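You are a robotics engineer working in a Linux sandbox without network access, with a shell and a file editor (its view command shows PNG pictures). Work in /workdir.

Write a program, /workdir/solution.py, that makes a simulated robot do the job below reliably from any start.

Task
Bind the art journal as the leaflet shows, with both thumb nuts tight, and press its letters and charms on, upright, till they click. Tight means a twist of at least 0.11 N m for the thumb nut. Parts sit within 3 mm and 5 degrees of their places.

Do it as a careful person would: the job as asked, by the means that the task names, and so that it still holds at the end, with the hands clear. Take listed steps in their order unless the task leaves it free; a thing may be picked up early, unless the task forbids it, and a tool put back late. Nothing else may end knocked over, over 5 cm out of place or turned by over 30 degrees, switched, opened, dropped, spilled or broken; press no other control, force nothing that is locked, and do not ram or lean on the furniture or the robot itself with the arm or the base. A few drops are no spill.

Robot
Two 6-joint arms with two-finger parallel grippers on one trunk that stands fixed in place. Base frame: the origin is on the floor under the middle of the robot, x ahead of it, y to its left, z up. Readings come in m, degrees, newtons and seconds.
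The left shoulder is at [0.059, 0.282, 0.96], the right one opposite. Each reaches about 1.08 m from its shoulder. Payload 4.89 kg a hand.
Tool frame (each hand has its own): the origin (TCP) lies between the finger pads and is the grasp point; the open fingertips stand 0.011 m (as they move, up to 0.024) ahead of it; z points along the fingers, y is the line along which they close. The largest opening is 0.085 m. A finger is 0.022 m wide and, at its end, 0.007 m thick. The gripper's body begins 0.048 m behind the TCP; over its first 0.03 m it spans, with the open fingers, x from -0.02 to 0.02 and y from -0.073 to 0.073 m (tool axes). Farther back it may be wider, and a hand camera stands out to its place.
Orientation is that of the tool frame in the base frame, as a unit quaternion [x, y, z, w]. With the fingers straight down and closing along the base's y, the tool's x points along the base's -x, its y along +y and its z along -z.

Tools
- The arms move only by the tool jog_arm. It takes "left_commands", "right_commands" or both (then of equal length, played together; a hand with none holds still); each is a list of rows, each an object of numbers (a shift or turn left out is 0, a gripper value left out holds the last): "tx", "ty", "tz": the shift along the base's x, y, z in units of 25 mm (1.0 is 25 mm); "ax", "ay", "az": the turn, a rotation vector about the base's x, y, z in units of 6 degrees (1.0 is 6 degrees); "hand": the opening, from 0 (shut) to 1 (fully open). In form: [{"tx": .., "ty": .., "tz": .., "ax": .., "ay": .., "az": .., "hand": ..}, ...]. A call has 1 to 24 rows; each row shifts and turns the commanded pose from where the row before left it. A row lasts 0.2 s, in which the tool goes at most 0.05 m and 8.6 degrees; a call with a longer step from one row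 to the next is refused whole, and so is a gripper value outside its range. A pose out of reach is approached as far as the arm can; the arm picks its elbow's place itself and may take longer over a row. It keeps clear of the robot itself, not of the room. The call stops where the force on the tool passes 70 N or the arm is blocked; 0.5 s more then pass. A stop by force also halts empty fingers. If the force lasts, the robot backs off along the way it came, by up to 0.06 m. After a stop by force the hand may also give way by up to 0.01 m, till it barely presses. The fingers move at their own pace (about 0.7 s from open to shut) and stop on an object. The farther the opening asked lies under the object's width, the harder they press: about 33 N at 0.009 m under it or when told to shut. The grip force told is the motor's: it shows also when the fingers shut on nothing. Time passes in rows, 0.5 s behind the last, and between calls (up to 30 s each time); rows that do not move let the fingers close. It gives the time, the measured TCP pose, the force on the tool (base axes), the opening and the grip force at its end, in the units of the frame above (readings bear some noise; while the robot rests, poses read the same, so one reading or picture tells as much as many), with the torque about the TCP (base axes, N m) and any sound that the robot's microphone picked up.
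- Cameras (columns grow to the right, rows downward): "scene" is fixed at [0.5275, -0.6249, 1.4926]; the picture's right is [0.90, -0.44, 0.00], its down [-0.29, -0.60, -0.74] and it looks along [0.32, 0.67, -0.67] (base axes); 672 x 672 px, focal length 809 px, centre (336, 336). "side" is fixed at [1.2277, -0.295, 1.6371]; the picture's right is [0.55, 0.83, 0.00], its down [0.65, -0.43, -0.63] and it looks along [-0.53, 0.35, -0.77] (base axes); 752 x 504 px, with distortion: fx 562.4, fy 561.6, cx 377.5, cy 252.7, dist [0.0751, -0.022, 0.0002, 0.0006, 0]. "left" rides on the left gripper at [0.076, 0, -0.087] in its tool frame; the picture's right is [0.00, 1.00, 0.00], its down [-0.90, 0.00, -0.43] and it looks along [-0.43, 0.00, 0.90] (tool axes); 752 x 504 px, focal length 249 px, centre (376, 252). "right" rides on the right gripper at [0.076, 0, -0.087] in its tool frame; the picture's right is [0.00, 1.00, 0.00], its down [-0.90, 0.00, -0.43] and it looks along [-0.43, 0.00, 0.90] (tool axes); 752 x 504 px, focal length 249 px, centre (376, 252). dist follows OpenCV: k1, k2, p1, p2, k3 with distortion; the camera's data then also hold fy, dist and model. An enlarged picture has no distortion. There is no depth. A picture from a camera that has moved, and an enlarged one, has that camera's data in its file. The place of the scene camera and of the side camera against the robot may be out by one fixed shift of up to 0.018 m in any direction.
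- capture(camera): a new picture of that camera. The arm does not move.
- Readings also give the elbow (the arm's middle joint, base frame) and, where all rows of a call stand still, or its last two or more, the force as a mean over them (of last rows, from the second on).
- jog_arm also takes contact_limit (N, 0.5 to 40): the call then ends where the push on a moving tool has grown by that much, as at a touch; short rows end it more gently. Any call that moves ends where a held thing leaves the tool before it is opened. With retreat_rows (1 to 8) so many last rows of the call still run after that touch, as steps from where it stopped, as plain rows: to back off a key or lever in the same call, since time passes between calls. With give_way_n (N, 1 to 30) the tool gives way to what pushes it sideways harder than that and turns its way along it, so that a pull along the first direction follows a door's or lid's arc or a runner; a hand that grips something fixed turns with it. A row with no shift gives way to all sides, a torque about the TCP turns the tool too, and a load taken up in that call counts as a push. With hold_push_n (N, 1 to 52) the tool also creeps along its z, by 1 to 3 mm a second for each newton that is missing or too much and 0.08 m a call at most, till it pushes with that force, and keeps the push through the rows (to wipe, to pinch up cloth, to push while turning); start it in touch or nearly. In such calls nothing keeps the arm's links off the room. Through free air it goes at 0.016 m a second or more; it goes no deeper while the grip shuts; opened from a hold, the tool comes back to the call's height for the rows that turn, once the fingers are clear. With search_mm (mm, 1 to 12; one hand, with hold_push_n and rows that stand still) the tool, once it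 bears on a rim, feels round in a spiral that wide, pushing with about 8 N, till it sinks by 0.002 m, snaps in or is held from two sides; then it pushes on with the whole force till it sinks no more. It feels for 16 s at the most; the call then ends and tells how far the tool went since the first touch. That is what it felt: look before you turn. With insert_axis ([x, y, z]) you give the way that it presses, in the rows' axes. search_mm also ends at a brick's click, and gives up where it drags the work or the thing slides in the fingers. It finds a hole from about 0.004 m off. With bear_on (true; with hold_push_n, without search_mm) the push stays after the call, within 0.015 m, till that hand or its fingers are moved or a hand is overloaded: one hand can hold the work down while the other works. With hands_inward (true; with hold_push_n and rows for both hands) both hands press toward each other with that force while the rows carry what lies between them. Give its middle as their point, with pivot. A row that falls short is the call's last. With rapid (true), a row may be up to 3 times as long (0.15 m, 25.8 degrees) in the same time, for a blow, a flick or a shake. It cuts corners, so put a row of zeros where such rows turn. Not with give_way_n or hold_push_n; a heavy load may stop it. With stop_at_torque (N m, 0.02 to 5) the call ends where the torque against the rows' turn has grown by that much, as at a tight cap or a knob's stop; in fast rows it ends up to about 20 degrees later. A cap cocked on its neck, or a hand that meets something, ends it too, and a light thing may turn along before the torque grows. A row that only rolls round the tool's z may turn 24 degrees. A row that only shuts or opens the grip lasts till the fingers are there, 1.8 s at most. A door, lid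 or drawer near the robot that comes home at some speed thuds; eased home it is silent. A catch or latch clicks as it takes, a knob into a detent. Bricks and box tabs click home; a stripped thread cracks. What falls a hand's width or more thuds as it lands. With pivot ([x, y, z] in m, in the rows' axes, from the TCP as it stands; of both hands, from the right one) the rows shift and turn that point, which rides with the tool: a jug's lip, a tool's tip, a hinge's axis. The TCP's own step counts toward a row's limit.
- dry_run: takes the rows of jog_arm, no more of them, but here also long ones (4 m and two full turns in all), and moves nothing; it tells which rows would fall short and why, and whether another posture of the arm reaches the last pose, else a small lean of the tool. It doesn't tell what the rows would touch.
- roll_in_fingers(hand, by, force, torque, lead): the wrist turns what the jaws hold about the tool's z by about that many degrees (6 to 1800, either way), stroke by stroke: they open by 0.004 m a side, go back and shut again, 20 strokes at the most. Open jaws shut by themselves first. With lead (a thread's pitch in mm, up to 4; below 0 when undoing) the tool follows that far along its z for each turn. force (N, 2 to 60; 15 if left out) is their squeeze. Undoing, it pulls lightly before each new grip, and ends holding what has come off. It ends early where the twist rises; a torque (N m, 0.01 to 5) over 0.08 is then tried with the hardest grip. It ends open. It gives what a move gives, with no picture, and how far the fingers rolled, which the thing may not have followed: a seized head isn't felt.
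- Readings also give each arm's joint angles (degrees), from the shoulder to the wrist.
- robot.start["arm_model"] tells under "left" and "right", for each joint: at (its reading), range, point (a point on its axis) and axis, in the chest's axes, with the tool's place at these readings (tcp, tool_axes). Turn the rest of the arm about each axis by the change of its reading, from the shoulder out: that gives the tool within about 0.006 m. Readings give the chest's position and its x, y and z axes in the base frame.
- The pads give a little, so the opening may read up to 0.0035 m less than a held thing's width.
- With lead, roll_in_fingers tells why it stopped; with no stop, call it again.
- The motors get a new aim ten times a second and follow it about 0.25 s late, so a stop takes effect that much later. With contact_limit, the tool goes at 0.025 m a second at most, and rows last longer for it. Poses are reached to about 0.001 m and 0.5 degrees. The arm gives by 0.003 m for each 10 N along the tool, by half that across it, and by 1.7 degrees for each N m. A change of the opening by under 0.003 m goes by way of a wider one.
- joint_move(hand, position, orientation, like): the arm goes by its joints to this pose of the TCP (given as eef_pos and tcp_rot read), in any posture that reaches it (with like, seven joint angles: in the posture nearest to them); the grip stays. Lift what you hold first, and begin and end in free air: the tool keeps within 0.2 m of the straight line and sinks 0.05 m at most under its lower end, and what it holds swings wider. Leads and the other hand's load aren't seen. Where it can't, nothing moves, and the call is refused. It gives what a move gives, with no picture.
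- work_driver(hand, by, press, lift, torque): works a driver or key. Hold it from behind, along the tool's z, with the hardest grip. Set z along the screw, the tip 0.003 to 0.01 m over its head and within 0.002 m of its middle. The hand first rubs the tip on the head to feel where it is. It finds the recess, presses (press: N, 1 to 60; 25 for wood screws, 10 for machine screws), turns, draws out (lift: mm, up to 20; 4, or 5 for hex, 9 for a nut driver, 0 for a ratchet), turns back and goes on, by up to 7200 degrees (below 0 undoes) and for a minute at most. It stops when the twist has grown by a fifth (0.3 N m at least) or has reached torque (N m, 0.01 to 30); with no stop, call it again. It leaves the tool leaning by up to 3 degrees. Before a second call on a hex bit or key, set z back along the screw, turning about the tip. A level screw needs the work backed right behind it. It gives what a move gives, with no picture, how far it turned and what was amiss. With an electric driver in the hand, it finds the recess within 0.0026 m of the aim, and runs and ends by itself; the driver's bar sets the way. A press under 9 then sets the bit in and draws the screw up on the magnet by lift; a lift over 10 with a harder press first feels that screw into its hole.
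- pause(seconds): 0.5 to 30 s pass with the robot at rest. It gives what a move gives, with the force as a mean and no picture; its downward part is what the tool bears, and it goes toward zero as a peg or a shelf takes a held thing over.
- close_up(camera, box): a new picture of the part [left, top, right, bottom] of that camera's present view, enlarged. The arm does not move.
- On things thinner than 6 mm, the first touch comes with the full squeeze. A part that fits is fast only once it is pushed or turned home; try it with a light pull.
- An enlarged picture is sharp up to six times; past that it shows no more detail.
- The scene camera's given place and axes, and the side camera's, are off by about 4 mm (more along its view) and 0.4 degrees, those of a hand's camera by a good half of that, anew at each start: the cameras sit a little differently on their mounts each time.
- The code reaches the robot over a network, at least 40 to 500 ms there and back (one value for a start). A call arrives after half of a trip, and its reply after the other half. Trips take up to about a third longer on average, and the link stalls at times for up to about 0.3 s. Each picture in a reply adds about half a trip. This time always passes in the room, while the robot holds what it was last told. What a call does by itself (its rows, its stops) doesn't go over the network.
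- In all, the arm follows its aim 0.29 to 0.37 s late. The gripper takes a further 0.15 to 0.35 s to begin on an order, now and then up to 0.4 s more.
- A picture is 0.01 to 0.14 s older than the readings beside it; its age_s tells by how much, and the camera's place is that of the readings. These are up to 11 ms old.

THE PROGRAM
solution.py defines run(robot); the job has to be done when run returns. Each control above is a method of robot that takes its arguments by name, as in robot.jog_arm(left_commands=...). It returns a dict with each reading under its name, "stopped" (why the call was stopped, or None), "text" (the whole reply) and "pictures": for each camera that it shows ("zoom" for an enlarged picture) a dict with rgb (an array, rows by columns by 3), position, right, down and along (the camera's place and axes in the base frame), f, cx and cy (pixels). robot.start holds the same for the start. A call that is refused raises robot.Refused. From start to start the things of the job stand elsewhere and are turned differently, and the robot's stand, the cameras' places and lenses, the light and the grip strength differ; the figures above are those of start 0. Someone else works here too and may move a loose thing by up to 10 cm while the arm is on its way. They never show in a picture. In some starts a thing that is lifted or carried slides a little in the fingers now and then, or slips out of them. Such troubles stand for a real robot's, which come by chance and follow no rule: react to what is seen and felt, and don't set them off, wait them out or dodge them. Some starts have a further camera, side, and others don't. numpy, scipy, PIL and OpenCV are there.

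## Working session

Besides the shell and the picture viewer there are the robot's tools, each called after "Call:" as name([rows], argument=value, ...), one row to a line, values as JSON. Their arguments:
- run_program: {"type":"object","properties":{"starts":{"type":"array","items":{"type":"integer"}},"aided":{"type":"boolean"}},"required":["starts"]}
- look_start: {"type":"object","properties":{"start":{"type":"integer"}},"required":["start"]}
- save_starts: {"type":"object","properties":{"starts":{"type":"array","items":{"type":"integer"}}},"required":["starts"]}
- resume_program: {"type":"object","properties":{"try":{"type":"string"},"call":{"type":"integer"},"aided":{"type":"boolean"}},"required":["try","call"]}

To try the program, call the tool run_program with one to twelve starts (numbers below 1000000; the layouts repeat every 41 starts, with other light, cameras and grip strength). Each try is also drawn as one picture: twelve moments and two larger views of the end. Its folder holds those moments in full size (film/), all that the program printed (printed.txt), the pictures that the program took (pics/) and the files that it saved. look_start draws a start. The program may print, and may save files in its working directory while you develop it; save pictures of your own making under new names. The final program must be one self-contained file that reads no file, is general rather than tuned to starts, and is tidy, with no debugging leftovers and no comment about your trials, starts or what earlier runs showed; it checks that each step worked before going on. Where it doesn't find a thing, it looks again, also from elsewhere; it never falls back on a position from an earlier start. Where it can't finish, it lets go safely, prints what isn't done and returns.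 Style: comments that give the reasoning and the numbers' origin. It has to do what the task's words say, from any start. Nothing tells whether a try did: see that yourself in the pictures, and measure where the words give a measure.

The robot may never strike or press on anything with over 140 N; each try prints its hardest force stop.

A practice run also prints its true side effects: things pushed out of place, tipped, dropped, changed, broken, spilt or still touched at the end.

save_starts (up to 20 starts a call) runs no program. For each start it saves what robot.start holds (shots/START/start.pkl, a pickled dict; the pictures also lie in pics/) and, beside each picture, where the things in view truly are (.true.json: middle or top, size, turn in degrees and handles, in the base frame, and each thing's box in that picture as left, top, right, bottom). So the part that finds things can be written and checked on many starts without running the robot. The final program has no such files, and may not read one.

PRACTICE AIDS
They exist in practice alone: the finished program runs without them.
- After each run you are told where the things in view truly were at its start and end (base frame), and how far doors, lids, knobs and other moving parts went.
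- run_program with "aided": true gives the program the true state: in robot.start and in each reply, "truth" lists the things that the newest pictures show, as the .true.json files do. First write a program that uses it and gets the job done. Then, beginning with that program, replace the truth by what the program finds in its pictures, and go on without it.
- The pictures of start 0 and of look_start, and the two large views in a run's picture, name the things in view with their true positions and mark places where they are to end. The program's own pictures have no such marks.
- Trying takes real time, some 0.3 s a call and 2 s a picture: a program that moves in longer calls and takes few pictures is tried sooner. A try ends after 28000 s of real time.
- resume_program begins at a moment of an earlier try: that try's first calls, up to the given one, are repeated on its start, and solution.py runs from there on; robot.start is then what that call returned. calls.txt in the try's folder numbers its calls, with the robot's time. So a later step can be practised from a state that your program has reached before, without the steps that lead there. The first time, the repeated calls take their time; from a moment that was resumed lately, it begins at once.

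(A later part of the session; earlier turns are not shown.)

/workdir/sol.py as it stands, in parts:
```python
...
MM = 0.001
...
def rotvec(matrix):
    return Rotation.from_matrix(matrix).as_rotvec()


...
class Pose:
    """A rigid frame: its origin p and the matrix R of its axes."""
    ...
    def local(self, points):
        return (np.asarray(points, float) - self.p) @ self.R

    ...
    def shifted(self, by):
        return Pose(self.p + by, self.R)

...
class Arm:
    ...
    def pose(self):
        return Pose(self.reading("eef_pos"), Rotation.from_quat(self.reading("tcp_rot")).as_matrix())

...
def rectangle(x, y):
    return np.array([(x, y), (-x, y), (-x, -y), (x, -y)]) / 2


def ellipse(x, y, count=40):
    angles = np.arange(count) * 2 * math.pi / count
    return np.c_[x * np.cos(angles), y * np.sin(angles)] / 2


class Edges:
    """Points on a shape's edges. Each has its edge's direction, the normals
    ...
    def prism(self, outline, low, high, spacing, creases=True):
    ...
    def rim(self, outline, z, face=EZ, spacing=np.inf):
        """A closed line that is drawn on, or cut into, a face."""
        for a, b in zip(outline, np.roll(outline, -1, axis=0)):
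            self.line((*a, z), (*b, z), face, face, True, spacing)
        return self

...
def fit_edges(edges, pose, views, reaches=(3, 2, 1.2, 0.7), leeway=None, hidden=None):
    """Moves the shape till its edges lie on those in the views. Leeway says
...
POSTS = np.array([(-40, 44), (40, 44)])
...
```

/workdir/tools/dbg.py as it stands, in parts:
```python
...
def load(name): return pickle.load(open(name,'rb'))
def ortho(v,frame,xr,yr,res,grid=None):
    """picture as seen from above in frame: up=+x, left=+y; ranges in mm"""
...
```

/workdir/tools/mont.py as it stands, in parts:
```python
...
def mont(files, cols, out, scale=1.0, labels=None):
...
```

Call:
run_program(starts=[0,1,2,3,4,5,6,7,8,9,10,11], aided=true)

```text
start 0: the program ran to its end; ended at 84 s after 53 calls; force stops 0; side effects: none; picture: runs/014_start0/film.png
truly, at the start (base frame, m): pink journal page middle [0.808, -0.187, 0.843], turned 90.0 degrees; spacer strip middle [0.731, 0.453, 0.798], turned -173.0 degrees; yellow journal page middle [0.808, -0.277, 0.843], turned 90.0 degrees; spacer strip middle [0.766, 0.385, 0.799], turned 0.0 degrees; green journal page middle [0.808, -0.097, 0.843], turned 90.0 degrees; spacer strip middle [0.808, 0.385, 0.799], turned 0.0 degrees; blue journal page middle [0.808, -0.322, 0.843], turned 90.0 degrees; spacer strip middle [0.929, 0.431, 0.782], turned -173.0 degrees; purple journal page middle [0.808, -0.232, 0.843], turned 90.0 degrees; spacer strip middle [0.892, 0.385, 0.799], turned 0.0 degrees; front cover middle [0.808, -0.143, 0.843], turned 90.0 degrees; spine bar middle [0.808, 0.166, 0.8], turned -90.0 degrees; thumb nut middle [0.773, 0.239, 0.795], turned 22.0 degrees; thumb nut middle [0.824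, 0.203, 0.795], turned 124.0 degrees; letter tile middle [0.705, 0.252, 0.794], turned -179.0 degrees; letter tile middle [0.816, 0.267, 0.794], turned 130.0 degrees
truly, at the end (base frame, m): pink journal page middle [0.808, -0.187, 0.843], turned 90.0 degrees; spacer strip middle [0.731, 0.453, 0.798], turned -173.0 degrees; yellow journal page middle [0.808, -0.277, 0.843], turned 90.0 degrees; spacer strip middle [0.766, 0.385, 0.799], turned 0.0 degrees; green journal page middle [0.808, -0.097, 0.843], turned 90.0 degrees; spacer strip middle [0.808, 0.385, 0.799], turned 0.0 degrees; blue journal page middle [0.808, -0.322, 0.843], turned 90.0 degrees; spacer strip middle [0.929, 0.431, 0.782], turned -173.0 degrees; purple journal page middle [0.808, -0.232, 0.843], turned 90.0 degrees; spacer strip middle [0.892, 0.385, 0.799], turned 0.0 degrees; front cover middle [0.808, -0.143, 0.843], turned 90.0 degrees; spine bar middle [0.808, 0.166, 0.8], turned -90.0 degrees; thumb nut middle [0.773, 0.239, 0.795], turned 22.0 degrees; thumb nut middle [0.824, 0.203, 0.795], turned 124.0 degrees; letter tile middle [0.705, 0.252, 0.794], turned -179.0 degrees; letter tile middle [0.816, 0.267, 0.794], turned 130.0 degrees

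start 1: the program ran to its end; ended at 81 s after 53 calls; force stops 0; side effects: none; picture: runs/014_start1/film.png
truly, at the start (base frame, m): pink journal page middle [0.758, -0.237, 0.843], turned 90.0 degrees; spacer strip middle [0.825, 0.267, 0.8], turned -178.0 degrees; yellow journal page middle [0.758, -0.327, 0.843], turned 90.0 degrees; spacer strip middle [0.751, 0.338, 0.799], turned -25.0 degrees; green journal page middle [0.758, -0.147, 0.843], turned 90.0 degrees; spacer strip middle [0.872, 0.424, 0.787], turned -107.0 degrees; blue journal page middle [0.758, -0.372, 0.843], turned 90.0 degrees; spacer strip middle [0.8, 0.335, 0.799], turned 0.0 degrees; purple journal page middle [0.758, -0.282, 0.843], turned 90.0 degrees; spacer strip middle [0.843, 0.335, 0.799], turned 1.0 degrees; front cover middle [0.758, -0.193, 0.843], turned 90.0 degrees; spine bar middle [0.744, 0.149, 0.797], turned 75.0 degrees; thumb nut middle [0.663, -0.039, 0.795], turned 110.0 degrees; thumb nut middle [0.848, -0.025, 0.795], turned 176.0 degrees; letter tile middle [0.738, 0.175, 0.794], turned 160.0 degrees; letter tile middle [0.761, 0.291, 0.794], turned 95.0 degrees
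truly, at the end (base frame, m): pink journal page middle [0.758, -0.237, 0.843], turned 90.0 degrees; spacer strip middle [0.825, 0.267, 0.8], turned -178.0 degrees; yellow journal page middle [0.758, -0.327, 0.843], turned 90.0 degrees; spacer strip middle [0.751, 0.338, 0.799], turned -25.0 degrees; green journal page middle [0.758, -0.147, 0.843], turned 90.0 degrees; spacer strip middle [0.872, 0.424, 0.787], turned -107.0 degrees; blue journal page middle [0.758, -0.372, 0.843], turned 90.0 degrees; spacer strip middle [0.8, 0.335, 0.799], turned 0.0 degrees; purple journal page middle [0.758, -0.282, 0.843], turned 90.0 degrees; spacer strip middle [0.843, 0.335, 0.799], turned 1.0 degrees; front cover middle [0.758, -0.193, 0.843], turned 90.0 degrees; spine bar middle [0.744, 0.149, 0.797], turned 75.0 degrees; thumb nut middle [0.663, -0.039, 0.795], turned 110.0 degrees; thumb nut middle [0.848, -0.025, 0.795], turned 176.0 degrees; letter tile middle [0.738, 0.175, 0.794], turned 160.0 degrees; letter tile middle [0.761, 0.291, 0.794], turned 95.0 degrees

start 2: the program ran to its end; ended at 71 s after 51 calls; force stops 0; side effects: none; picture: runs/014_start2/film.png
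truly, at the start (base frame, m): pink journal page middle [0.758, -0.137, 0.843], turned 90.0 degrees; spacer strip middle [0.753, 0.309, 0.791], turned -136.0 degrees; yellow journal page middle [0.758, -0.227, 0.843], turned 90.0 degrees; spacer strip middle [0.751, 0.425, 0.799], turned -160.0 degrees; green journal page middle [0.758, -0.047, 0.843], turned 90.0 degrees; spacer strip middle [0.876, 0.492, 0.782], turned 0.0 degrees; blue journal page middle [0.758, -0.272, 0.843], turned 90.0 degrees; spacer strip middle [0.8, 0.435, 0.799], turned 0.0 degrees; purple journal page middle [0.758, -0.182, 0.843], turned 90.0 degrees; spacer strip middle [0.842, 0.435, 0.799], turned 0.0 degrees; front cover middle [0.758, -0.093, 0.843], turned 90.0 degrees; spine bar middle [0.758, 0.216, 0.8], turned -90.0 degrees; thumb nut middle [0.735, 0.032, 0.795], turned 164.0 degrees; thumb nut middle [0.762, 0.548, 0.786], turned -60.0 degrees; letter tile middle [0.647, 0.206, 0.791], turned -77.0 degrees; letter tile middle [0.838, 0.543, 0.785], turned 79.0 degrees
truly, at the end (base frame, m): pink journal page middle [0.758, -0.137, 0.843], turned 90.0 degrees; spacer strip middle [0.753, 0.309, 0.791], turned -136.0 degrees; yellow journal page middle [0.758, -0.227, 0.843], turned 90.0 degrees; spacer strip middle [0.751, 0.425, 0.799], turned -160.0 degrees; green journal page middle [0.758, -0.047, 0.843], turned 90.0 degrees; spacer strip middle [0.876, 0.492, 0.782], turned 0.0 degrees; blue journal page middle [0.758, -0.272, 0.843], turned 90.0 degrees; spacer strip middle [0.8, 0.435, 0.799], turned 0.0 degrees; purple journal page middle [0.758, -0.182, 0.843], turned 90.0 degrees; spacer strip middle [0.842, 0.435, 0.799], turned 0.0 degrees; front cover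 middle [0.758, -0.093, 0.843], turned 90.0 degrees; spine bar middle [0.758, 0.216, 0.8], turned -90.0 degrees; thumb nut middle [0.735, 0.032, 0.795], turned 164.0 degrees; thumb nut middle [0.762, 0.548, 0.786], turned -60.0 degrees; letter tile middle [0.647, 0.206, 0.791], turned -77.0 degrees; letter tile middle [0.838, 0.543, 0.785], turned 79.0 degrees

start 3: the program ran to its end; ended at 73 s after 53 calls; force stops 0; side effects: none; picture: runs/014_start3/film.png
truly, at the start (base frame, m): pink journal page middle [0.758, -0.287, 0.843], turned 90.0 degrees; spacer strip middle [0.851, 0.242, 0.798], turned -15.0 degrees; yellow journal page middle [0.758, -0.377, 0.843], turned 90.0 degrees; spacer strip middle [0.759, 0.379, 0.793], turned 48.0 degrees; green journal page middle [0.758, -0.197, 0.843], turned 90.0 degrees; spacer strip middle [0.758, 0.285, 0.799], turned 0.0 degrees; blue journal page middle [0.758, -0.422, 0.843], turned 90.0 degrees; spacer strip middle [0.643, 0.069, 0.782], turned 0.0 degrees; purple journal page middle [0.758, -0.332, 0.843], turned 90.0 degrees; spacer strip middle [0.878, 0.225, 0.794], turned -24.0 degrees; front cover middle [0.758, -0.243, 0.843], turned 90.0 degrees; spine bar middle [0.712, -0.137, 0.792], turned -90.0 degrees; thumb nut middle [0.725, 0.175, 0.795], turned -90.0 degrees; thumb nut middle [0.848, 0.047, 0.795], turned -60.0 degrees; letter tile middle [0.732, 0.137, 0.794], turned -50.0 degrees; letter tile middle [0.681, -0.17, 0.794], turned 161.0 degrees
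truly, at the end (base frame, m): pink journal page middle [0.758, -0.287, 0.843], turned 90.0 degrees; spacer strip middle [0.851, 0.242, 0.798], turned -15.0 degrees; yellow journal page middle [0.758, -0.377, 0.843], turned 90.0 degrees; spacer strip middle [0.759, 0.379, 0.793], turned 48.0 degrees; green journal page middle [0.758, -0.197, 0.843], turned 90.0 degrees; spacer strip middle [0.758, 0.285, 0.799], turned 0.0 degrees; blue journal page middle [0.758, -0.422, 0.843], turned 90.0 degrees; spacer strip middle [0.643, 0.069, 0.782], turned 0.0 degrees; purple journal page middle [0.758, -0.332, 0.843], turned 90.0 degrees; spacer strip middle [0.878, 0.225, 0.794], turned -24.0 degrees; front cover middle [0.758, -0.243, 0.843], turned 90.0 degrees; spine bar middle [0.712, -0.137, 0.792], turned -90.0 degrees; thumb nut middle [0.725, 0.175, 0.795], turned -90.0 degrees; thumb nut middle [0.848, 0.047, 0.795], turned -60.0 degrees; letter tile middle [0.732, 0.137, 0.794], turned -50.0 degrees; letter tile middle [0.681, -0.17, 0.794], turned 161.0 degrees

start 4: the program ran to its end; ended at 76 s after 53 calls; force stops 0; side effects: none; picture: runs/014_start4/film.png
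truly, at the start (base frame, m): pink journal page middle [0.708, -0.187, 0.843], turned 90.0 degrees; spacer strip middle [0.624, 0.385, 0.799], turned 0.0 degrees; yellow journal page middle [0.708, -0.277, 0.843], turned 90.0 degrees; spacer strip middle [0.666, 0.385, 0.799], turned 0.0 degrees; green journal page middle [0.708, -0.097, 0.843], turned 90.0 degrees; spacer strip middle [0.708, 0.385, 0.799], turned 0.0 degrees; blue journal page middle [0.708, -0.322, 0.843], turned 90.0 degrees; spacer strip middle [0.75, 0.385, 0.799], turned 0.0 degrees; purple journal page middle [0.708, -0.232, 0.843], turned 90.0 degrees; spacer strip middle [0.792, 0.385, 0.799], turned 0.0 degrees; front cover middle [0.708, -0.143, 0.843], turned 90.0 degrees; spine bar middle [0.708, 0.166, 0.8], turned -90.0 degrees; thumb nut middle [0.595, 0.006, 0.791], turned 129.0 degrees; thumb nut middle [0.771, 0.222, 0.795], turned -26.0 degrees; letter tile middle [0.635, -0.037, 0.794], turned -80.0 degrees; letter tile middle [0.735, -0.015, 0.794], turned 139.0 degrees
truly, at the end (base frame, m): pink journal page middle [0.708, -0.187, 0.843], turned 90.0 degrees; spacer strip middle [0.624, 0.385, 0.799], turned 0.0 degrees; yellow journal page middle [0.708, -0.277, 0.843], turned 90.0 degrees; spacer strip middle [0.666, 0.385, 0.799], turned 0.0 degrees; green journal page middle [0.708, -0.097, 0.843], turned 90.0 degrees; spacer strip middle [0.708, 0.385, 0.799], turned 0.0 degrees; blue journal page middle [0.708, -0.322, 0.843], turned 90.0 degrees; spacer strip middle [0.75, 0.385, 0.799], turned 0.0 degrees; purple journal page middle [0.708, -0.232, 0.843], turned 90.0 degrees; spacer strip middle [0.792, 0.385, 0.799], turned 0.0 degrees; front cover middle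 [0.708, -0.143, 0.843], turned 90.0 degrees; spine bar middle [0.708, 0.166, 0.8], turned -90.0 degrees; thumb nut middle [0.595, 0.006, 0.791], turned 129.0 degrees; thumb nut middle [0.771, 0.222, 0.795], turned -26.0 degrees; letter tile middle [0.635, -0.037, 0.794], turned -80.0 degrees; letter tile middle [0.735, -0.015, 0.794], turned 139.0 degrees

start 5: the program ran to its end; ended at 92 s after 53 calls; force stops 0; side effects: none; picture: runs/014_start5/film.png
truly, at the start (base frame, m): pink journal page middle [0.858, -0.237, 0.843], turned 90.0 degrees; spacer strip middle [0.791, 0.247, 0.797], turned 28.0 degrees; yellow journal page middle [0.858, -0.327, 0.843], turned 90.0 degrees; spacer strip middle [0.816, 0.335, 0.799], turned 0.0 degrees; green journal page middle [0.858, -0.147, 0.843], turned 90.0 degrees; spacer strip middle [0.858, 0.335, 0.799], turned 0.0 degrees; blue journal page middle [0.858, -0.372, 0.843], turned 90.0 degrees; spacer strip middle [0.9, 0.335, 0.799], turned 0.0 degrees; purple journal page middle [0.858, -0.282, 0.843], turned 90.0 degrees; spacer strip middle [0.969, 0.34, 0.787], turned 180.0 degrees; front cover middle [0.858, -0.193, 0.843], turned 90.0 degrees; spine bar middle [0.858, 0.116, 0.8], turned -90.0 degrees; thumb nut middle [0.745, -0.017, 0.79], turned 28.0 degrees; thumb nut middle [0.949, 0.057, 0.795], turned 90.0 degrees; letter tile middle [0.747, 0.091, 0.791], turned 93.0 degrees; letter tile middle [0.898, 0.164, 0.794], turned 90.0 degrees
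truly, at the end (base frame, m): pink journal page middle [0.858, -0.237, 0.843], turned 90.0 degrees; spacer strip middle [0.791, 0.247, 0.797], turned 28.0 degrees; yellow journal page middle [0.858, -0.327, 0.843], turned 90.0 degrees; spacer strip middle [0.816, 0.335, 0.799], turned 0.0 degrees; green journal page middle [0.858, -0.147, 0.843], turned 90.0 degrees; spacer strip middle [0.858, 0.335, 0.799], turned 0.0 degrees; blue journal page middle [0.858, -0.372, 0.843], turned 90.0 degrees; spacer strip middle [0.9, 0.335, 0.799], turned 0.0 degrees; purple journal page middle [0.858, -0.282, 0.843], turned 90.0 degrees; spacer strip middle [0.969, 0.34, 0.787], turned 180.0 degrees; front cover middle [0.858, -0.193, 0.843], turned 90.0 degrees; spine bar middle [0.858, 0.116, 0.8], turned -90.0 degrees; thumb nut middle [0.745, -0.017, 0.79], turned 28.0 degrees; thumb nut middle [0.949, 0.057, 0.795], turned 90.0 degrees; letter tile middle [0.747, 0.091, 0.791], turned 93.0 degrees; letter tile middle [0.898, 0.164, 0.794], turned 90.0 degrees

start 6: the program ran to its end; ended at 78 s after 53 calls; force stops 0; side effects: none; picture: runs/014_start6/film.png
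truly, at the start (base frame, m): pink journal page middle [0.758, -0.187, 0.843], turned 90.0 degrees; spacer strip middle [0.674, 0.385, 0.799], turned 0.0 degrees; yellow journal page middle [0.758, -0.277, 0.843], turned 90.0 degrees; spacer strip middle [0.643, 0.48, 0.782], turned 180.0 degrees; green journal page middle [0.758, -0.097, 0.843], turned 90.0 degrees; spacer strip middle [0.828, 0.334, 0.798], turned -7.0 degrees; blue journal page middle [0.758, -0.322, 0.843], turned 90.0 degrees; spacer strip middle [0.886, 0.384, 0.782], turned 9.0 degrees; purple journal page middle [0.758, -0.232, 0.843], turned 90.0 degrees; spacer strip middle [0.808, 0.423, 0.797], turned 172.0 degrees; front cover middle [0.758, -0.143, 0.843], turned 91.0 degrees; spine bar middle [0.758, 0.166, 0.8], turned -90.0 degrees; thumb nut middle [0.681, 0.203, 0.795], turned 45.0 degrees; thumb nut middle [0.656, 0.112, 0.795], turned 73.0 degrees; letter tile middle [0.678, 0.275, 0.794], turned -90.0 degrees; letter tile middle [0.772, 0.223, 0.794], turned 47.0 degrees
truly, at the end (base frame, m): pink journal page middle [0.758, -0.187, 0.843], turned 90.0 degrees; spacer strip middle [0.674, 0.385, 0.799], turned 0.0 degrees; yellow journal page middle [0.758, -0.277, 0.843], turned 90.0 degrees; spacer strip middle [0.643, 0.48, 0.782], turned 180.0 degrees; green journal page middle [0.758, -0.097, 0.843], turned 90.0 degrees; spacer strip middle [0.828, 0.334, 0.798], turned -7.0 degrees; blue journal page middle [0.758, -0.322, 0.843], turned 90.0 degrees; spacer strip middle [0.886, 0.384, 0.782], turned 9.0 degrees; purple journal page middle [0.758, -0.232, 0.843], turned 90.0 degrees; spacer strip middle [0.808, 0.423, 0.797], turned 172.0 degrees; front cover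 middle [0.758, -0.143, 0.843], turned 91.0 degrees; spine bar middle [0.758, 0.166, 0.8], turned -90.0 degrees; thumb nut middle [0.681, 0.203, 0.795], turned 45.0 degrees; thumb nut middle [0.656, 0.112, 0.795], turned 73.0 degrees; letter tile middle [0.678, 0.275, 0.794], turned -90.0 degrees; letter tile middle [0.772, 0.223, 0.794], turned 47.0 degrees

start 7: the program ran to its end; ended at 71 s after 53 calls; force stops 0; side effects: none; picture: runs/014_start7/film.png
truly, at the start (base frame, m): pink journal page middle [0.708, -0.287, 0.843], turned 90.0 degrees; spacer strip middle [0.624, 0.285, 0.799], turned 0.0 degrees; yellow journal page middle [0.708, -0.377, 0.843], turned 90.0 degrees; spacer strip middle [0.668, 0.321, 0.797], turned 171.0 degrees; green journal page middle [0.708, -0.197, 0.843], turned 90.0 degrees; spacer strip middle [0.708, 0.285, 0.799], turned 0.0 degrees; blue journal page middle [0.708, -0.422, 0.843], turned 90.0 degrees; spacer strip middle [0.751, 0.308, 0.797], turned -176.0 degrees; purple journal page middle [0.708, -0.332, 0.843], turned 90.0 degrees; spacer strip middle [0.792, 0.285, 0.799], turned 0.0 degrees; front cover middle [0.708, -0.243, 0.843], turned 90.0 degrees; spine bar middle [0.708, 0.066, 0.8], turned -90.0 degrees; thumb nut middle [0.675, 0.175, 0.795], turned -90.0 degrees; thumb nut middle [0.786, 0.12, 0.795], turned -90.0 degrees; letter tile middle [0.631, 0.11, 0.794], turned 164.0 degrees; letter tile middle [0.68, 0.12, 0.794], turned -90.0 degrees
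truly, at the end (base frame, m): pink journal page middle [0.708, -0.287, 0.843], turned 90.0 degrees; spacer strip middle [0.624, 0.285, 0.799], turned 0.0 degrees; yellow journal page middle [0.708, -0.377, 0.843], turned 90.0 degrees; spacer strip middle [0.668, 0.321, 0.797], turned 171.0 degrees; green journal page middle [0.708, -0.197, 0.843], turned 90.0 degrees; spacer strip middle [0.708, 0.285, 0.799], turned 0.0 degrees; blue journal page middle [0.708, -0.422, 0.843], turned 90.0 degrees; spacer strip middle [0.751, 0.308, 0.797], turned -176.0 degrees; purple journal page middle [0.708, -0.332, 0.843], turned 90.0 degrees; spacer strip middle [0.792, 0.285, 0.799], turned 0.0 degrees; front cover middle [0.708, -0.243, 0.843], turned 90.0 degrees; spine bar middle [0.708, 0.066, 0.8], turned -90.0 degrees; thumb nut middle [0.675, 0.175, 0.795], turned -90.0 degrees; thumb nut middle [0.786, 0.12, 0.795], turned -90.0 degrees; letter tile middle [0.631, 0.11, 0.794], turned 164.0 degrees; letter tile middle [0.68, 0.12, 0.794], turned -90.0 degrees

start 8: the program ran to its end; ended at 85 s after 53 calls; force stops 0; side effects: none; picture: runs/014_start8/film.png
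truly, at the start (base frame, m): pink journal page middle [0.708, -0.187, 0.843], turned 90.0 degrees; spacer strip middle [0.673, 0.236, 0.791], turned 61.0 degrees; yellow journal page middle [0.708, -0.277, 0.843], turned 90.0 degrees; spacer strip middle [0.666, 0.385, 0.799], turned 0.0 degrees; green journal page middle [0.708, -0.097, 0.843], turned 90.0 degrees; spacer strip middle [0.708, 0.385, 0.799], turned 0.0 degrees; blue journal page middle [0.708, -0.322, 0.843], turned 90.0 degrees; spacer strip middle [0.75, 0.385, 0.799], turned 0.0 degrees; purple journal page middle [0.708, -0.232, 0.843], turned 90.0 degrees; spacer strip middle [0.786, 0.436, 0.798], turned -176.0 degrees; front cover middle [0.708, -0.143, 0.843], turned 90.0 degrees; spine bar middle [0.708, 0.166, 0.8], turned -90.0 degrees; thumb nut middle [0.589, 0.319, 0.786], turned -175.0 degrees; thumb nut middle [0.777, 0.203, 0.795], turned 75.0 degrees; letter tile middle [0.612, 0.1, 0.794], turned 15.0 degrees; letter tile middle [0.652, 0.275, 0.794], turned -127.0 degrees
truly, at the end (base frame, m): pink journal page middle [0.708, -0.187, 0.843], turned 90.0 degrees; spacer strip middle [0.673, 0.236, 0.791], turned 61.0 degrees; yellow journal page middle [0.708, -0.277, 0.843], turned 90.0 degrees; spacer strip middle [0.666, 0.385, 0.799], turned 0.0 degrees; green journal page middle [0.708, -0.097, 0.843], turned 90.0 degrees; spacer strip middle [0.708, 0.385, 0.799], turned 0.0 degrees; blue journal page middle [0.708, -0.322, 0.843], turned 90.0 degrees; spacer strip middle [0.75, 0.385, 0.799], turned 0.0 degrees; purple journal page middle [0.708, -0.232, 0.843], turned 90.0 degrees; spacer strip middle [0.786, 0.436, 0.798], turned -176.0 degrees; front cover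 middle [0.708, -0.143, 0.843], turned 90.0 degrees; spine bar middle [0.708, 0.166, 0.8], turned -90.0 degrees; thumb nut middle [0.589, 0.319, 0.786], turned -175.0 degrees; thumb nut middle [0.777, 0.203, 0.795], turned 75.0 degrees; letter tile middle [0.612, 0.1, 0.794], turned 15.0 degrees; letter tile middle [0.652, 0.275, 0.794], turned -127.0 degrees

start 9: the program ran to its end; ended at 72 s after 53 calls; force stops 0; side effects: none; picture: runs/014_start9/film.png
truly, at the start (base frame, m): pink journal page middle [0.808, -0.187, 0.843], turned 90.0 degrees; spacer strip middle [0.712, 0.312, 0.798], turned 4.0 degrees; yellow journal page middle [0.808, -0.277, 0.843], turned 90.0 degrees; spacer strip middle [0.781, 0.439, 0.799], turned 175.0 degrees; green journal page middle [0.808, -0.097, 0.843], turned 90.0 degrees; spacer strip middle [0.901, 0.295, 0.797], turned -103.0 degrees; blue journal page middle [0.808, -0.322, 0.843], turned 90.0 degrees; spacer strip middle [0.858, 0.406, 0.796], turned 5.0 degrees; purple journal page middle [0.808, -0.232, 0.843], turned 90.0 degrees; spacer strip middle [0.925, 0.448, 0.782], turned -173.0 degrees; front cover middle [0.808, -0.143, 0.843], turned 90.0 degrees; spine bar middle [0.763, 0.159, 0.799], turned -70.0 degrees; thumb nut middle [0.775, 0.275, 0.795], turned -90.0 degrees; thumb nut middle [0.881, -0.05, 0.795], turned 0.0 degrees; letter tile middle [0.725, 0.478, 0.79], turned -78.0 degrees; letter tile middle [0.894, 0.182, 0.794], turned 10.0 degrees
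truly, at the end (base frame, m): pink journal page middle [0.808, -0.187, 0.843], turned 90.0 degrees; spacer strip middle [0.712, 0.312, 0.798], turned 4.0 degrees; yellow journal page middle [0.808, -0.277, 0.843], turned 90.0 degrees; spacer strip middle [0.781, 0.439, 0.799], turned 175.0 degrees; green journal page middle [0.808, -0.097, 0.843], turned 90.0 degrees; spacer strip middle [0.901, 0.295, 0.797], turned -103.0 degrees; blue journal page middle [0.808, -0.322, 0.843], turned 90.0 degrees; spacer strip middle [0.858, 0.406, 0.796], turned 5.0 degrees; purple journal page middle [0.808, -0.232, 0.843], turned 90.0 degrees; spacer strip middle [0.925, 0.448, 0.782], turned -173.0 degrees; front cover middle [0.808, -0.143, 0.843], turned 90.0 degrees; spine bar middle [0.763, 0.159, 0.799], turned -70.0 degrees; thumb nut middle [0.775, 0.275, 0.795], turned -90.0 degrees; thumb nut middle [0.881, -0.05, 0.795], turned 0.0 degrees; letter tile middle [0.725, 0.478, 0.79], turned -78.0 degrees; letter tile middle [0.894, 0.182, 0.794], turned 10.0 degrees

start 10: the program ran to its end; ended at 77 s after 53 calls; force stops 0; side effects: none; picture: runs/014_start10/film.png
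truly, at the start (base frame, m): pink journal page middle [0.708, -0.287, 0.843], turned 90.0 degrees; spacer strip middle [0.64, 0.309, 0.797], turned 26.0 degrees; yellow journal page middle [0.708, -0.377, 0.843], turned 90.0 degrees; spacer strip middle [0.731, 0.303, 0.796], turned -31.0 degrees; green journal page middle [0.708, -0.197, 0.843], turned 90.0 degrees; spacer strip middle [0.778, 0.183, 0.801], turned -91.0 degrees; blue journal page middle [0.708, -0.422, 0.843], turned 90.0 degrees; spacer strip middle [0.683, 0.135, 0.797], turned -86.0 degrees; purple journal page middle [0.708, -0.332, 0.843], turned 90.0 degrees; spacer strip middle [0.792, 0.285, 0.799], turned 0.0 degrees; front cover middle [0.708, -0.243, 0.843], turned 90.0 degrees; spine bar middle [0.708, 0.066, 0.8], turned -90.0 degrees; thumb nut middle [0.591, -0.06, 0.786], turned -169.0 degrees; thumb nut middle [0.695, -0.127, 0.795], turned -19.0 degrees; letter tile middle [0.829, 0.276, 0.785], turned 141.0 degrees; letter tile middle [0.68, 0.12, 0.794], turned -90.0 degrees
truly, at the end (base frame, m): pink journal page middle [0.708, -0.287, 0.843], turned 90.0 degrees; spacer strip middle [0.64, 0.309, 0.797], turned 26.0 degrees; yellow journal page middle [0.708, -0.377, 0.843], turned 90.0 degrees; spacer strip middle [0.731, 0.303, 0.796], turned -31.0 degrees; green journal page middle [0.708, -0.197, 0.843], turned 90.0 degrees; spacer strip middle [0.778, 0.183, 0.801], turned -91.0 degrees; blue journal page middle [0.708, -0.422, 0.843], turned 90.0 degrees; spacer strip middle [0.683, 0.135, 0.797], turned -86.0 degrees; purple journal page middle [0.708, -0.332, 0.843], turned 90.0 degrees; spacer strip middle [0.792, 0.285, 0.799], turned 0.0 degrees; front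 cover middle [0.708, -0.243, 0.843], turned 90.0 degrees; spine bar middle [0.708, 0.066, 0.8], turned -90.0 degrees; thumb nut middle [0.591, -0.06, 0.786], turned -169.0 degrees; thumb nut middle [0.695, -0.127, 0.795], turned -19.0 degrees; letter tile middle [0.829, 0.276, 0.785], turned 141.0 degrees; letter tile middle [0.68, 0.12, 0.794], turned -90.0 degrees

start 11: the program ran to its end; ended at 72 s after 51 calls; force stops 0; side effects: none; picture: runs/014_start11/film.png
truly, at the start (base frame, m): pink journal page middle [0.758, -0.137, 0.843], turned 90.0 degrees; spacer strip middle [0.674, 0.435, 0.799], turned 0.0 degrees; yellow journal page middle [0.758, -0.227, 0.843], turned 90.0 degrees; spacer strip middle [0.716, 0.435, 0.799], turned 0.0 degrees; green journal page middle [0.758, -0.047, 0.843], turned 90.0 degrees; spacer strip middle [0.808, 0.483, 0.798], turned 12.0 degrees; blue journal page middle [0.758, -0.272, 0.843], turned 90.0 degrees; spacer strip middle [0.878, 0.426, 0.782], turned 2.0 degrees; purple journal page middle [0.758, -0.182, 0.843], turned 90.0 degrees; spacer strip middle [0.842, 0.435, 0.799], turned 0.0 degrees; front cover middle [0.758, -0.093, 0.843], turned 90.0 degrees; spine bar middle [0.761, 0.272, 0.798], turned 168.0 degrees; thumb nut middle [0.714, 0.179, 0.795], turned -87.0 degrees; thumb nut middle [0.837, 0.28, 0.795], turned -116.0 degrees; letter tile middle [0.646, 0.228, 0.791], turned 99.0 degrees; letter tile middle [0.735, 0.014, 0.794], turned 30.0 degrees
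truly, at the end (base frame, m): pink journal page middle [0.758, -0.137, 0.843], turned 90.0 degrees; spacer strip middle [0.674, 0.435, 0.799], turned 0.0 degrees; yellow journal page middle [0.758, -0.227, 0.843], turned 90.0 degrees; spacer strip middle [0.716, 0.435, 0.799], turned 0.0 degrees; green journal page middle [0.758, -0.047, 0.843], turned 90.0 degrees; spacer strip middle [0.808, 0.483, 0.798], turned 12.0 degrees; blue journal page middle [0.758, -0.272, 0.843], turned 90.0 degrees; spacer strip middle [0.878, 0.426, 0.782], turned 2.0 degrees; purple journal page middle [0.758, -0.182, 0.843], turned 90.0 degrees; spacer strip middle [0.842, 0.435, 0.799], turned 0.0 degrees; front cover middle [0.758, -0.093, 0.843], turned 90.0 degrees; spine bar middle [0.761, 0.272, 0.798], turned 168.0 degrees; thumb nut middle [0.714, 0.179, 0.795], turned -87.0 degrees; thumb nut middle [0.837, 0.28, 0.795], turned -116.0 degrees; letter tile middle [0.646, 0.228, 0.791], turned 99.0 degrees; letter tile middle [0.735, 0.014, 0.794], turned 30.0 degrees
```

```bash
cd /workdir; for s in 0 1 2 3 4 5 6 7 8 9 10 11; do echo -n "$s: "; cat runs/014_start$s/log.txt | tr '\n' '|' | tr -s ' ' | sed -E 's/([0-9]\.[0-9]{2})[0-9]+/\1/g; s/array//g' | cut -c1-290; echo; done; ls -la --time-style=full-iso runs/014_*/V.pkl | awk '{print $5,$7}' | tr '\n' ' '
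```

```text
0: spot (([-1.2 , 0.21, -3. ]), 0.0) 0.67|bench [ 0.02 -0.3 -0.43] -0.03 6 [ 1.88 1.03 2.65 -1.25 0.91 -3.52] 24.2|(504, 752, 3)|right 6 True [ 3.44 -2.44 -0.38 1.16 2.07 6.12]|jig by right [-0.02 -0.4 0.42] -0.13 0.71|real 138.95 83.0 6.36|

1: spot (([-3.41, 5.28, -3. ]), 0.0) 0.72|bench [ 0.27 -0.19 0.09] -0.01 6 [-1.57 2.33 0.97 -5.04 -3.16 0.81] 22.4|(504, 752, 3)|right 6 True [-2.62 1.13 0.35 -2.97 1.32 0.68]|jig by right [ 0.17 -0.66 0.05] 0.02 0.75|real 140.12 80.2 7.57|

2: spot (([-16.1 , 0.55, 17. ]), 0.0) 0.64|bench [ 0.27 0.02 -0.23] -0.05 6 [ 0.54 -0.5 8.38 -2.38 -0.2 -0.29] 21.7|(504, 752, 3)|right 5 True [ 3.21 2.8 3.9 1. -2.32 1.23]|jig by right [ 0.16 -0.26 0.21] -0.06 0.78|real 123.89 70.5 5.68|

3: spot (([ 3.9 , 0.06, -3. ]), 0.0) 0.71|bench [-0.04 -0.55 -0.68] 0.12 6 [ 0.59 0.14 3.31 0.3 -3.43 2.89] 21.6|(504, 752, 3)|right 6 True [ 0.24 0. 5.94 -1.63 2.8 -4.79]|jig by right [-0.07 -0.38 -0.04] 0.06 0.74|real 133.93 72.6 6.82|

4: spot (([ 1.29, 2.9 , -3. ]), 0.0) 0.68|bench [ 0.28 -0.19 -0.77] -0.04 6 [-1.59 0.96 7.83 2.66 -0.67 -1.44] 21.4|(504, 752, 3)|right 6 True [-0.85 2.74 -1.48 -1.48 -0.4 -0.68]|jig by right [ 0.04 -0.53 0.35] 0.02 0.69|real 135.96 76.0 7.02|

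5: spot (([ 3.69, -0.75, -3. ]), 0.0) 0.59|bench [ 0.26 -0.05 -0.67] -0.03 6 [-0.43 0.63 -2.41 2.37 2.23 1.78] 25.7|(504, 752, 3)|right 6 True [ 0.3 1.1 2.99 0.5 -1.11 -1.16]|jig by right [ 0.01 -0.15 -0.05] -0.02 0.70|real 147.42 91.5 7.17|

6: spot (([ 3.3 , 0.05, -3. ]), 0.0) 0.68|bench [ 0.31 -0.04 -0.11] 0.08 6 [ 0.75 2.01 -2.08 2.84 2.75 3.02] 22.9|(504, 752, 3)|right 6 True [-1.11 -0.67 -3.36 -2.68 2.91 4.81]|jig by right [0.62 0.27 0.31] 0.09 0.67|real 133.47 77.4 6.66|

7: spot (([ 0.5, 5.3, -3. ]), 0.0) 0.68|bench [ 0.33 -0.1 -0.57] 0.04 6 [-1.43 1.56 0.02 -4.35 -0.76 1.55] 20.3|(504, 752, 3)|right 6 True [-1.09 -2.06 0.95 -0.5 3.4 -1.62]|jig by right [0.07 0.09 0.03] -0.17 0.73|real 130.22 70.8 8.07|

8: spot (([-0.61, 4.59, -3. ]), 0.0) 0.70|bench [-0.53 0.11 0.29] -0.05 6 [-0.03 -0.07 -2.88 -2.98 -1.28 -0.79] 24.2|(504, 752, 3)|right 6 True [ 0.36 0.04 2.27 -2.37 2.16 2.9 ]|jig by right [-0.05 -0.3 -0.19] 0.12 0.78|real 134.55 84.7 7.70|

9: spot (([ 8.59, -0.75, -3. ]), 0.0) 0.65|bench [ 0.41 -0.55 -0.78] 0.06 6 [ 0.29 -2.79 1. 1.01 1.82 1.69] 21.0|(504, 752, 3)|right 6 True [ 2.08 -1.45 -1.37 -1.26 2.65 -3.53]|jig by right [0.14 0.13 0.77] -0.10 0.59|real 124.77 72.1 8.23|

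10: spot (([ 3.69, 0.29, -3. ]), 0.0) 0.68|bench [-0.02 0.43 0.33] -0.03 6 [ 2.14 -2.03 -0.15 -2.05 -3.55 -1.34] 21.4|(504, 752, 3)|right 6 True [-0.26 -2.28 -2.73 -0.79 3.66 -4.45]|jig by right [ 0.04 0.18 -0.01] -0.06 0.77|real 129.82 76.8 6.16|

11: spot (([ 6.69, 5.57, -3. ]), 0.0) 0.63|bench [ 0.41 -0.28 -0.92] -0.00 6 [-2.59 -0.57 1.11 5.12 -3.77 -3.46] 21.9|(504, 752, 3)|right 5 True [ 0.96 2.58 2.42 0.84 -0.68 3.39]|jig by right [ 0.19 -0.32 -0.27] -0.00 0.70|real 126.92 71.3 7.41|

28442742 21:53:14.574293804 28442742 21:53:14.310293793 28442742 21:54:35.738297227 27305066 21:53:02.446293292 27305066 21:54:29.310296956 28442742 21:53:50.562295322 28442742 21:53:52.550295406 28442742 21:54:04.306295901 28442742 21:53:07.446293503 28442742 21:53:47.902295210 28442742 21:54:41.830297484 28442742 21:54:31.922297066 
```

```bash
cd /workdir; cat > /tmp/t2.py <<'E'
import sys; sys.path[:0]=['/workdir','/workdir/tools']
from sol import *; from dbg import *; from mont import mont
ims=[]
for s in (2,5,9):
    V=load(f'runs/014_start{s}/V.pkl')
    for t,vs in V['close']: ims+=[v.rgb[...,::-1] for v in vs]
mont(ims,4,'view/a.png',.5)
G=load('geo.pkl'); V=load('runs/014_start5/V.pkl')
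mont([v.rgb[...,::-1] for v in G['cover'][:2]+V['rack']],2,'view/b.png',1)
E
python3 /tmp/t2.py
```

```text
(no output)
```

View /workdir/view/a.png

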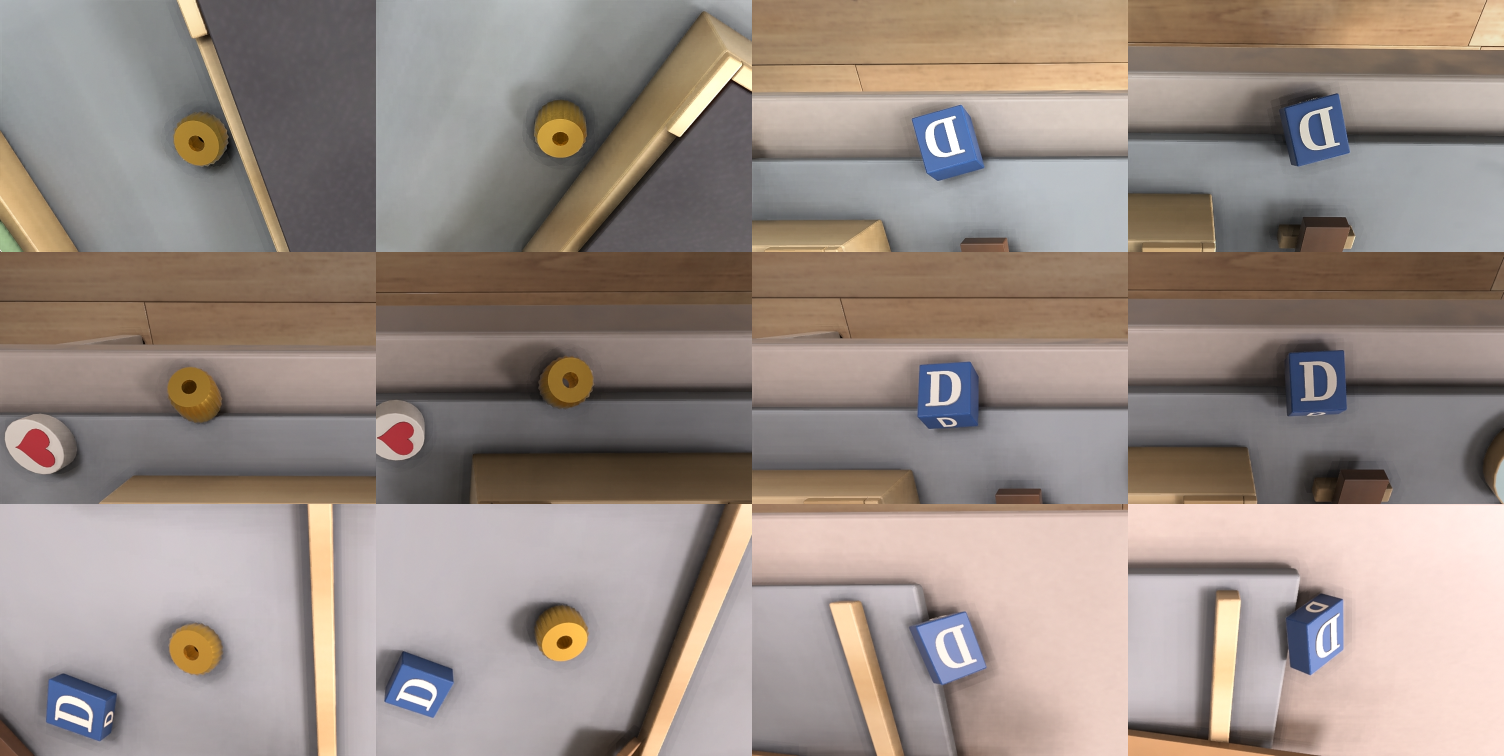

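View /workdir/view/b.png

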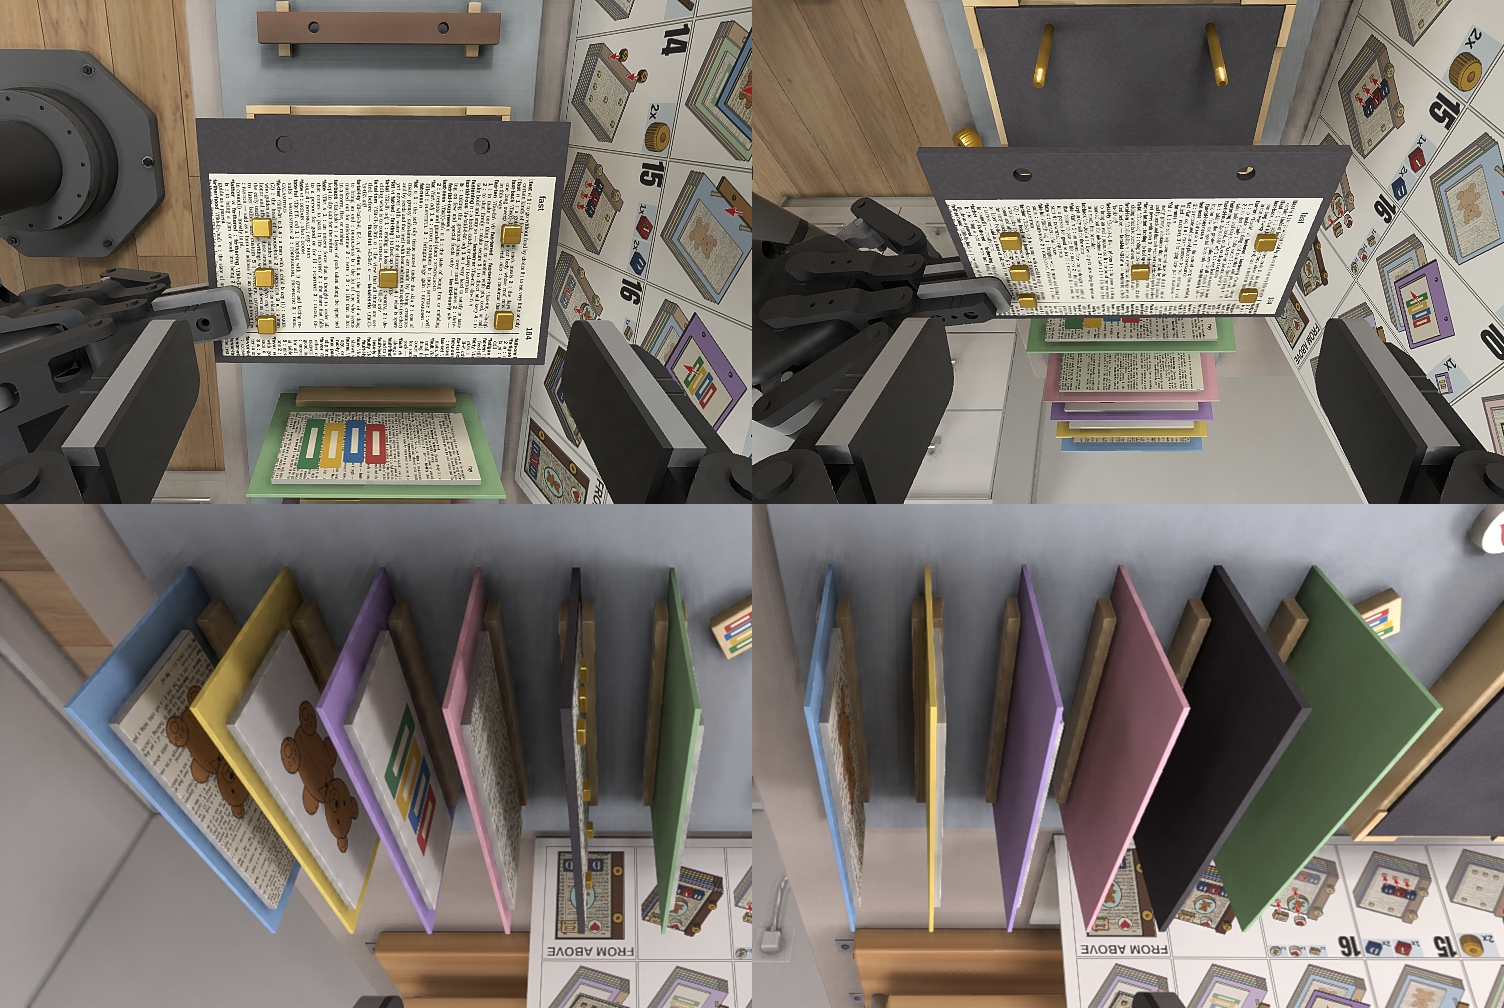

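```bash
cd /workdir; cat > /tmp/t2.py <<'E'
import sys; sys.path[:0]=['/workdir','/workdir/tools']
from sol import *; from dbg import *; from mont import mont
G=load('geo.pkl'); vs=G['cover']
E=Edges().prism(rectangle(150,108),-4,0,3,creases=False)
for p in POSTS: E.rim(ellipse(6.5,6.5,16)+p,0)
p0=Pose([0.708,0.06,0.932])
best=None
for dy in (-.01,0,.01):
  f=fit_edges(E,p0.shifted([0,dy,0]),vs,(12,8,5,3,2,1,.7,.7),(30,30,30,10,10,10))
  print(f.pose.p*1000,np.degrees(rotvec(f.pose.R)),f.support)
  if best is None or f.support>best.support: best=f
P=best.pose
# studs
for c in ((54,8),(54,-31),(4,-12),(-50,10),(-50,-12),(-50,-34)):
    S=Edges().prism(rectangle(8,8),0,4,1)
    g=fit_edges(S,P@Pose([c[0]*MM,c[1]*MM,0]),vs,(2,1.5,1,.7,.5),(3,3,.01,.01,.01,.01))
    print(c,P.local(g.pose.p)*1000,g.support)
ims=[ortho(vs[0],P,(-80,80),(-60,60),.2,10),ortho(vs[0],P.shifted(P.R[:,2]*.004),(-80,80),(-60,60),.2,10)]
mont(ims,2,'view/a.png')
E
python3 /tmp/t2.py
```

```text
[709.77  37.   920.19] [ 5.58  0.13 -0.22] 0.3774813413619995
[708.95  60.18 927.39] [ 3.81  0.35 -0.3 ] 0.5717435479164124
[709.98  63.52 932.74] [ 2.67  4.54 -3.21] 0.36510059237480164
(54, 8) [54.86  7.54  0.  ] 0.5254916548728943
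(54, -31) [ 55.59 -31.85   0.  ] 0.43598610162734985
(4, -12) [  3.28 -12.94  -0.  ] 0.7594062685966492
(-50, 10) [-49.75   9.59   0.  ] 0.6336143612861633
(-50, -12) [-49.57 -12.9   -0.  ] 0.5617291331291199
(-50, -34) [-49.65 -34.71   0.  ] 0.4685589373111725
```

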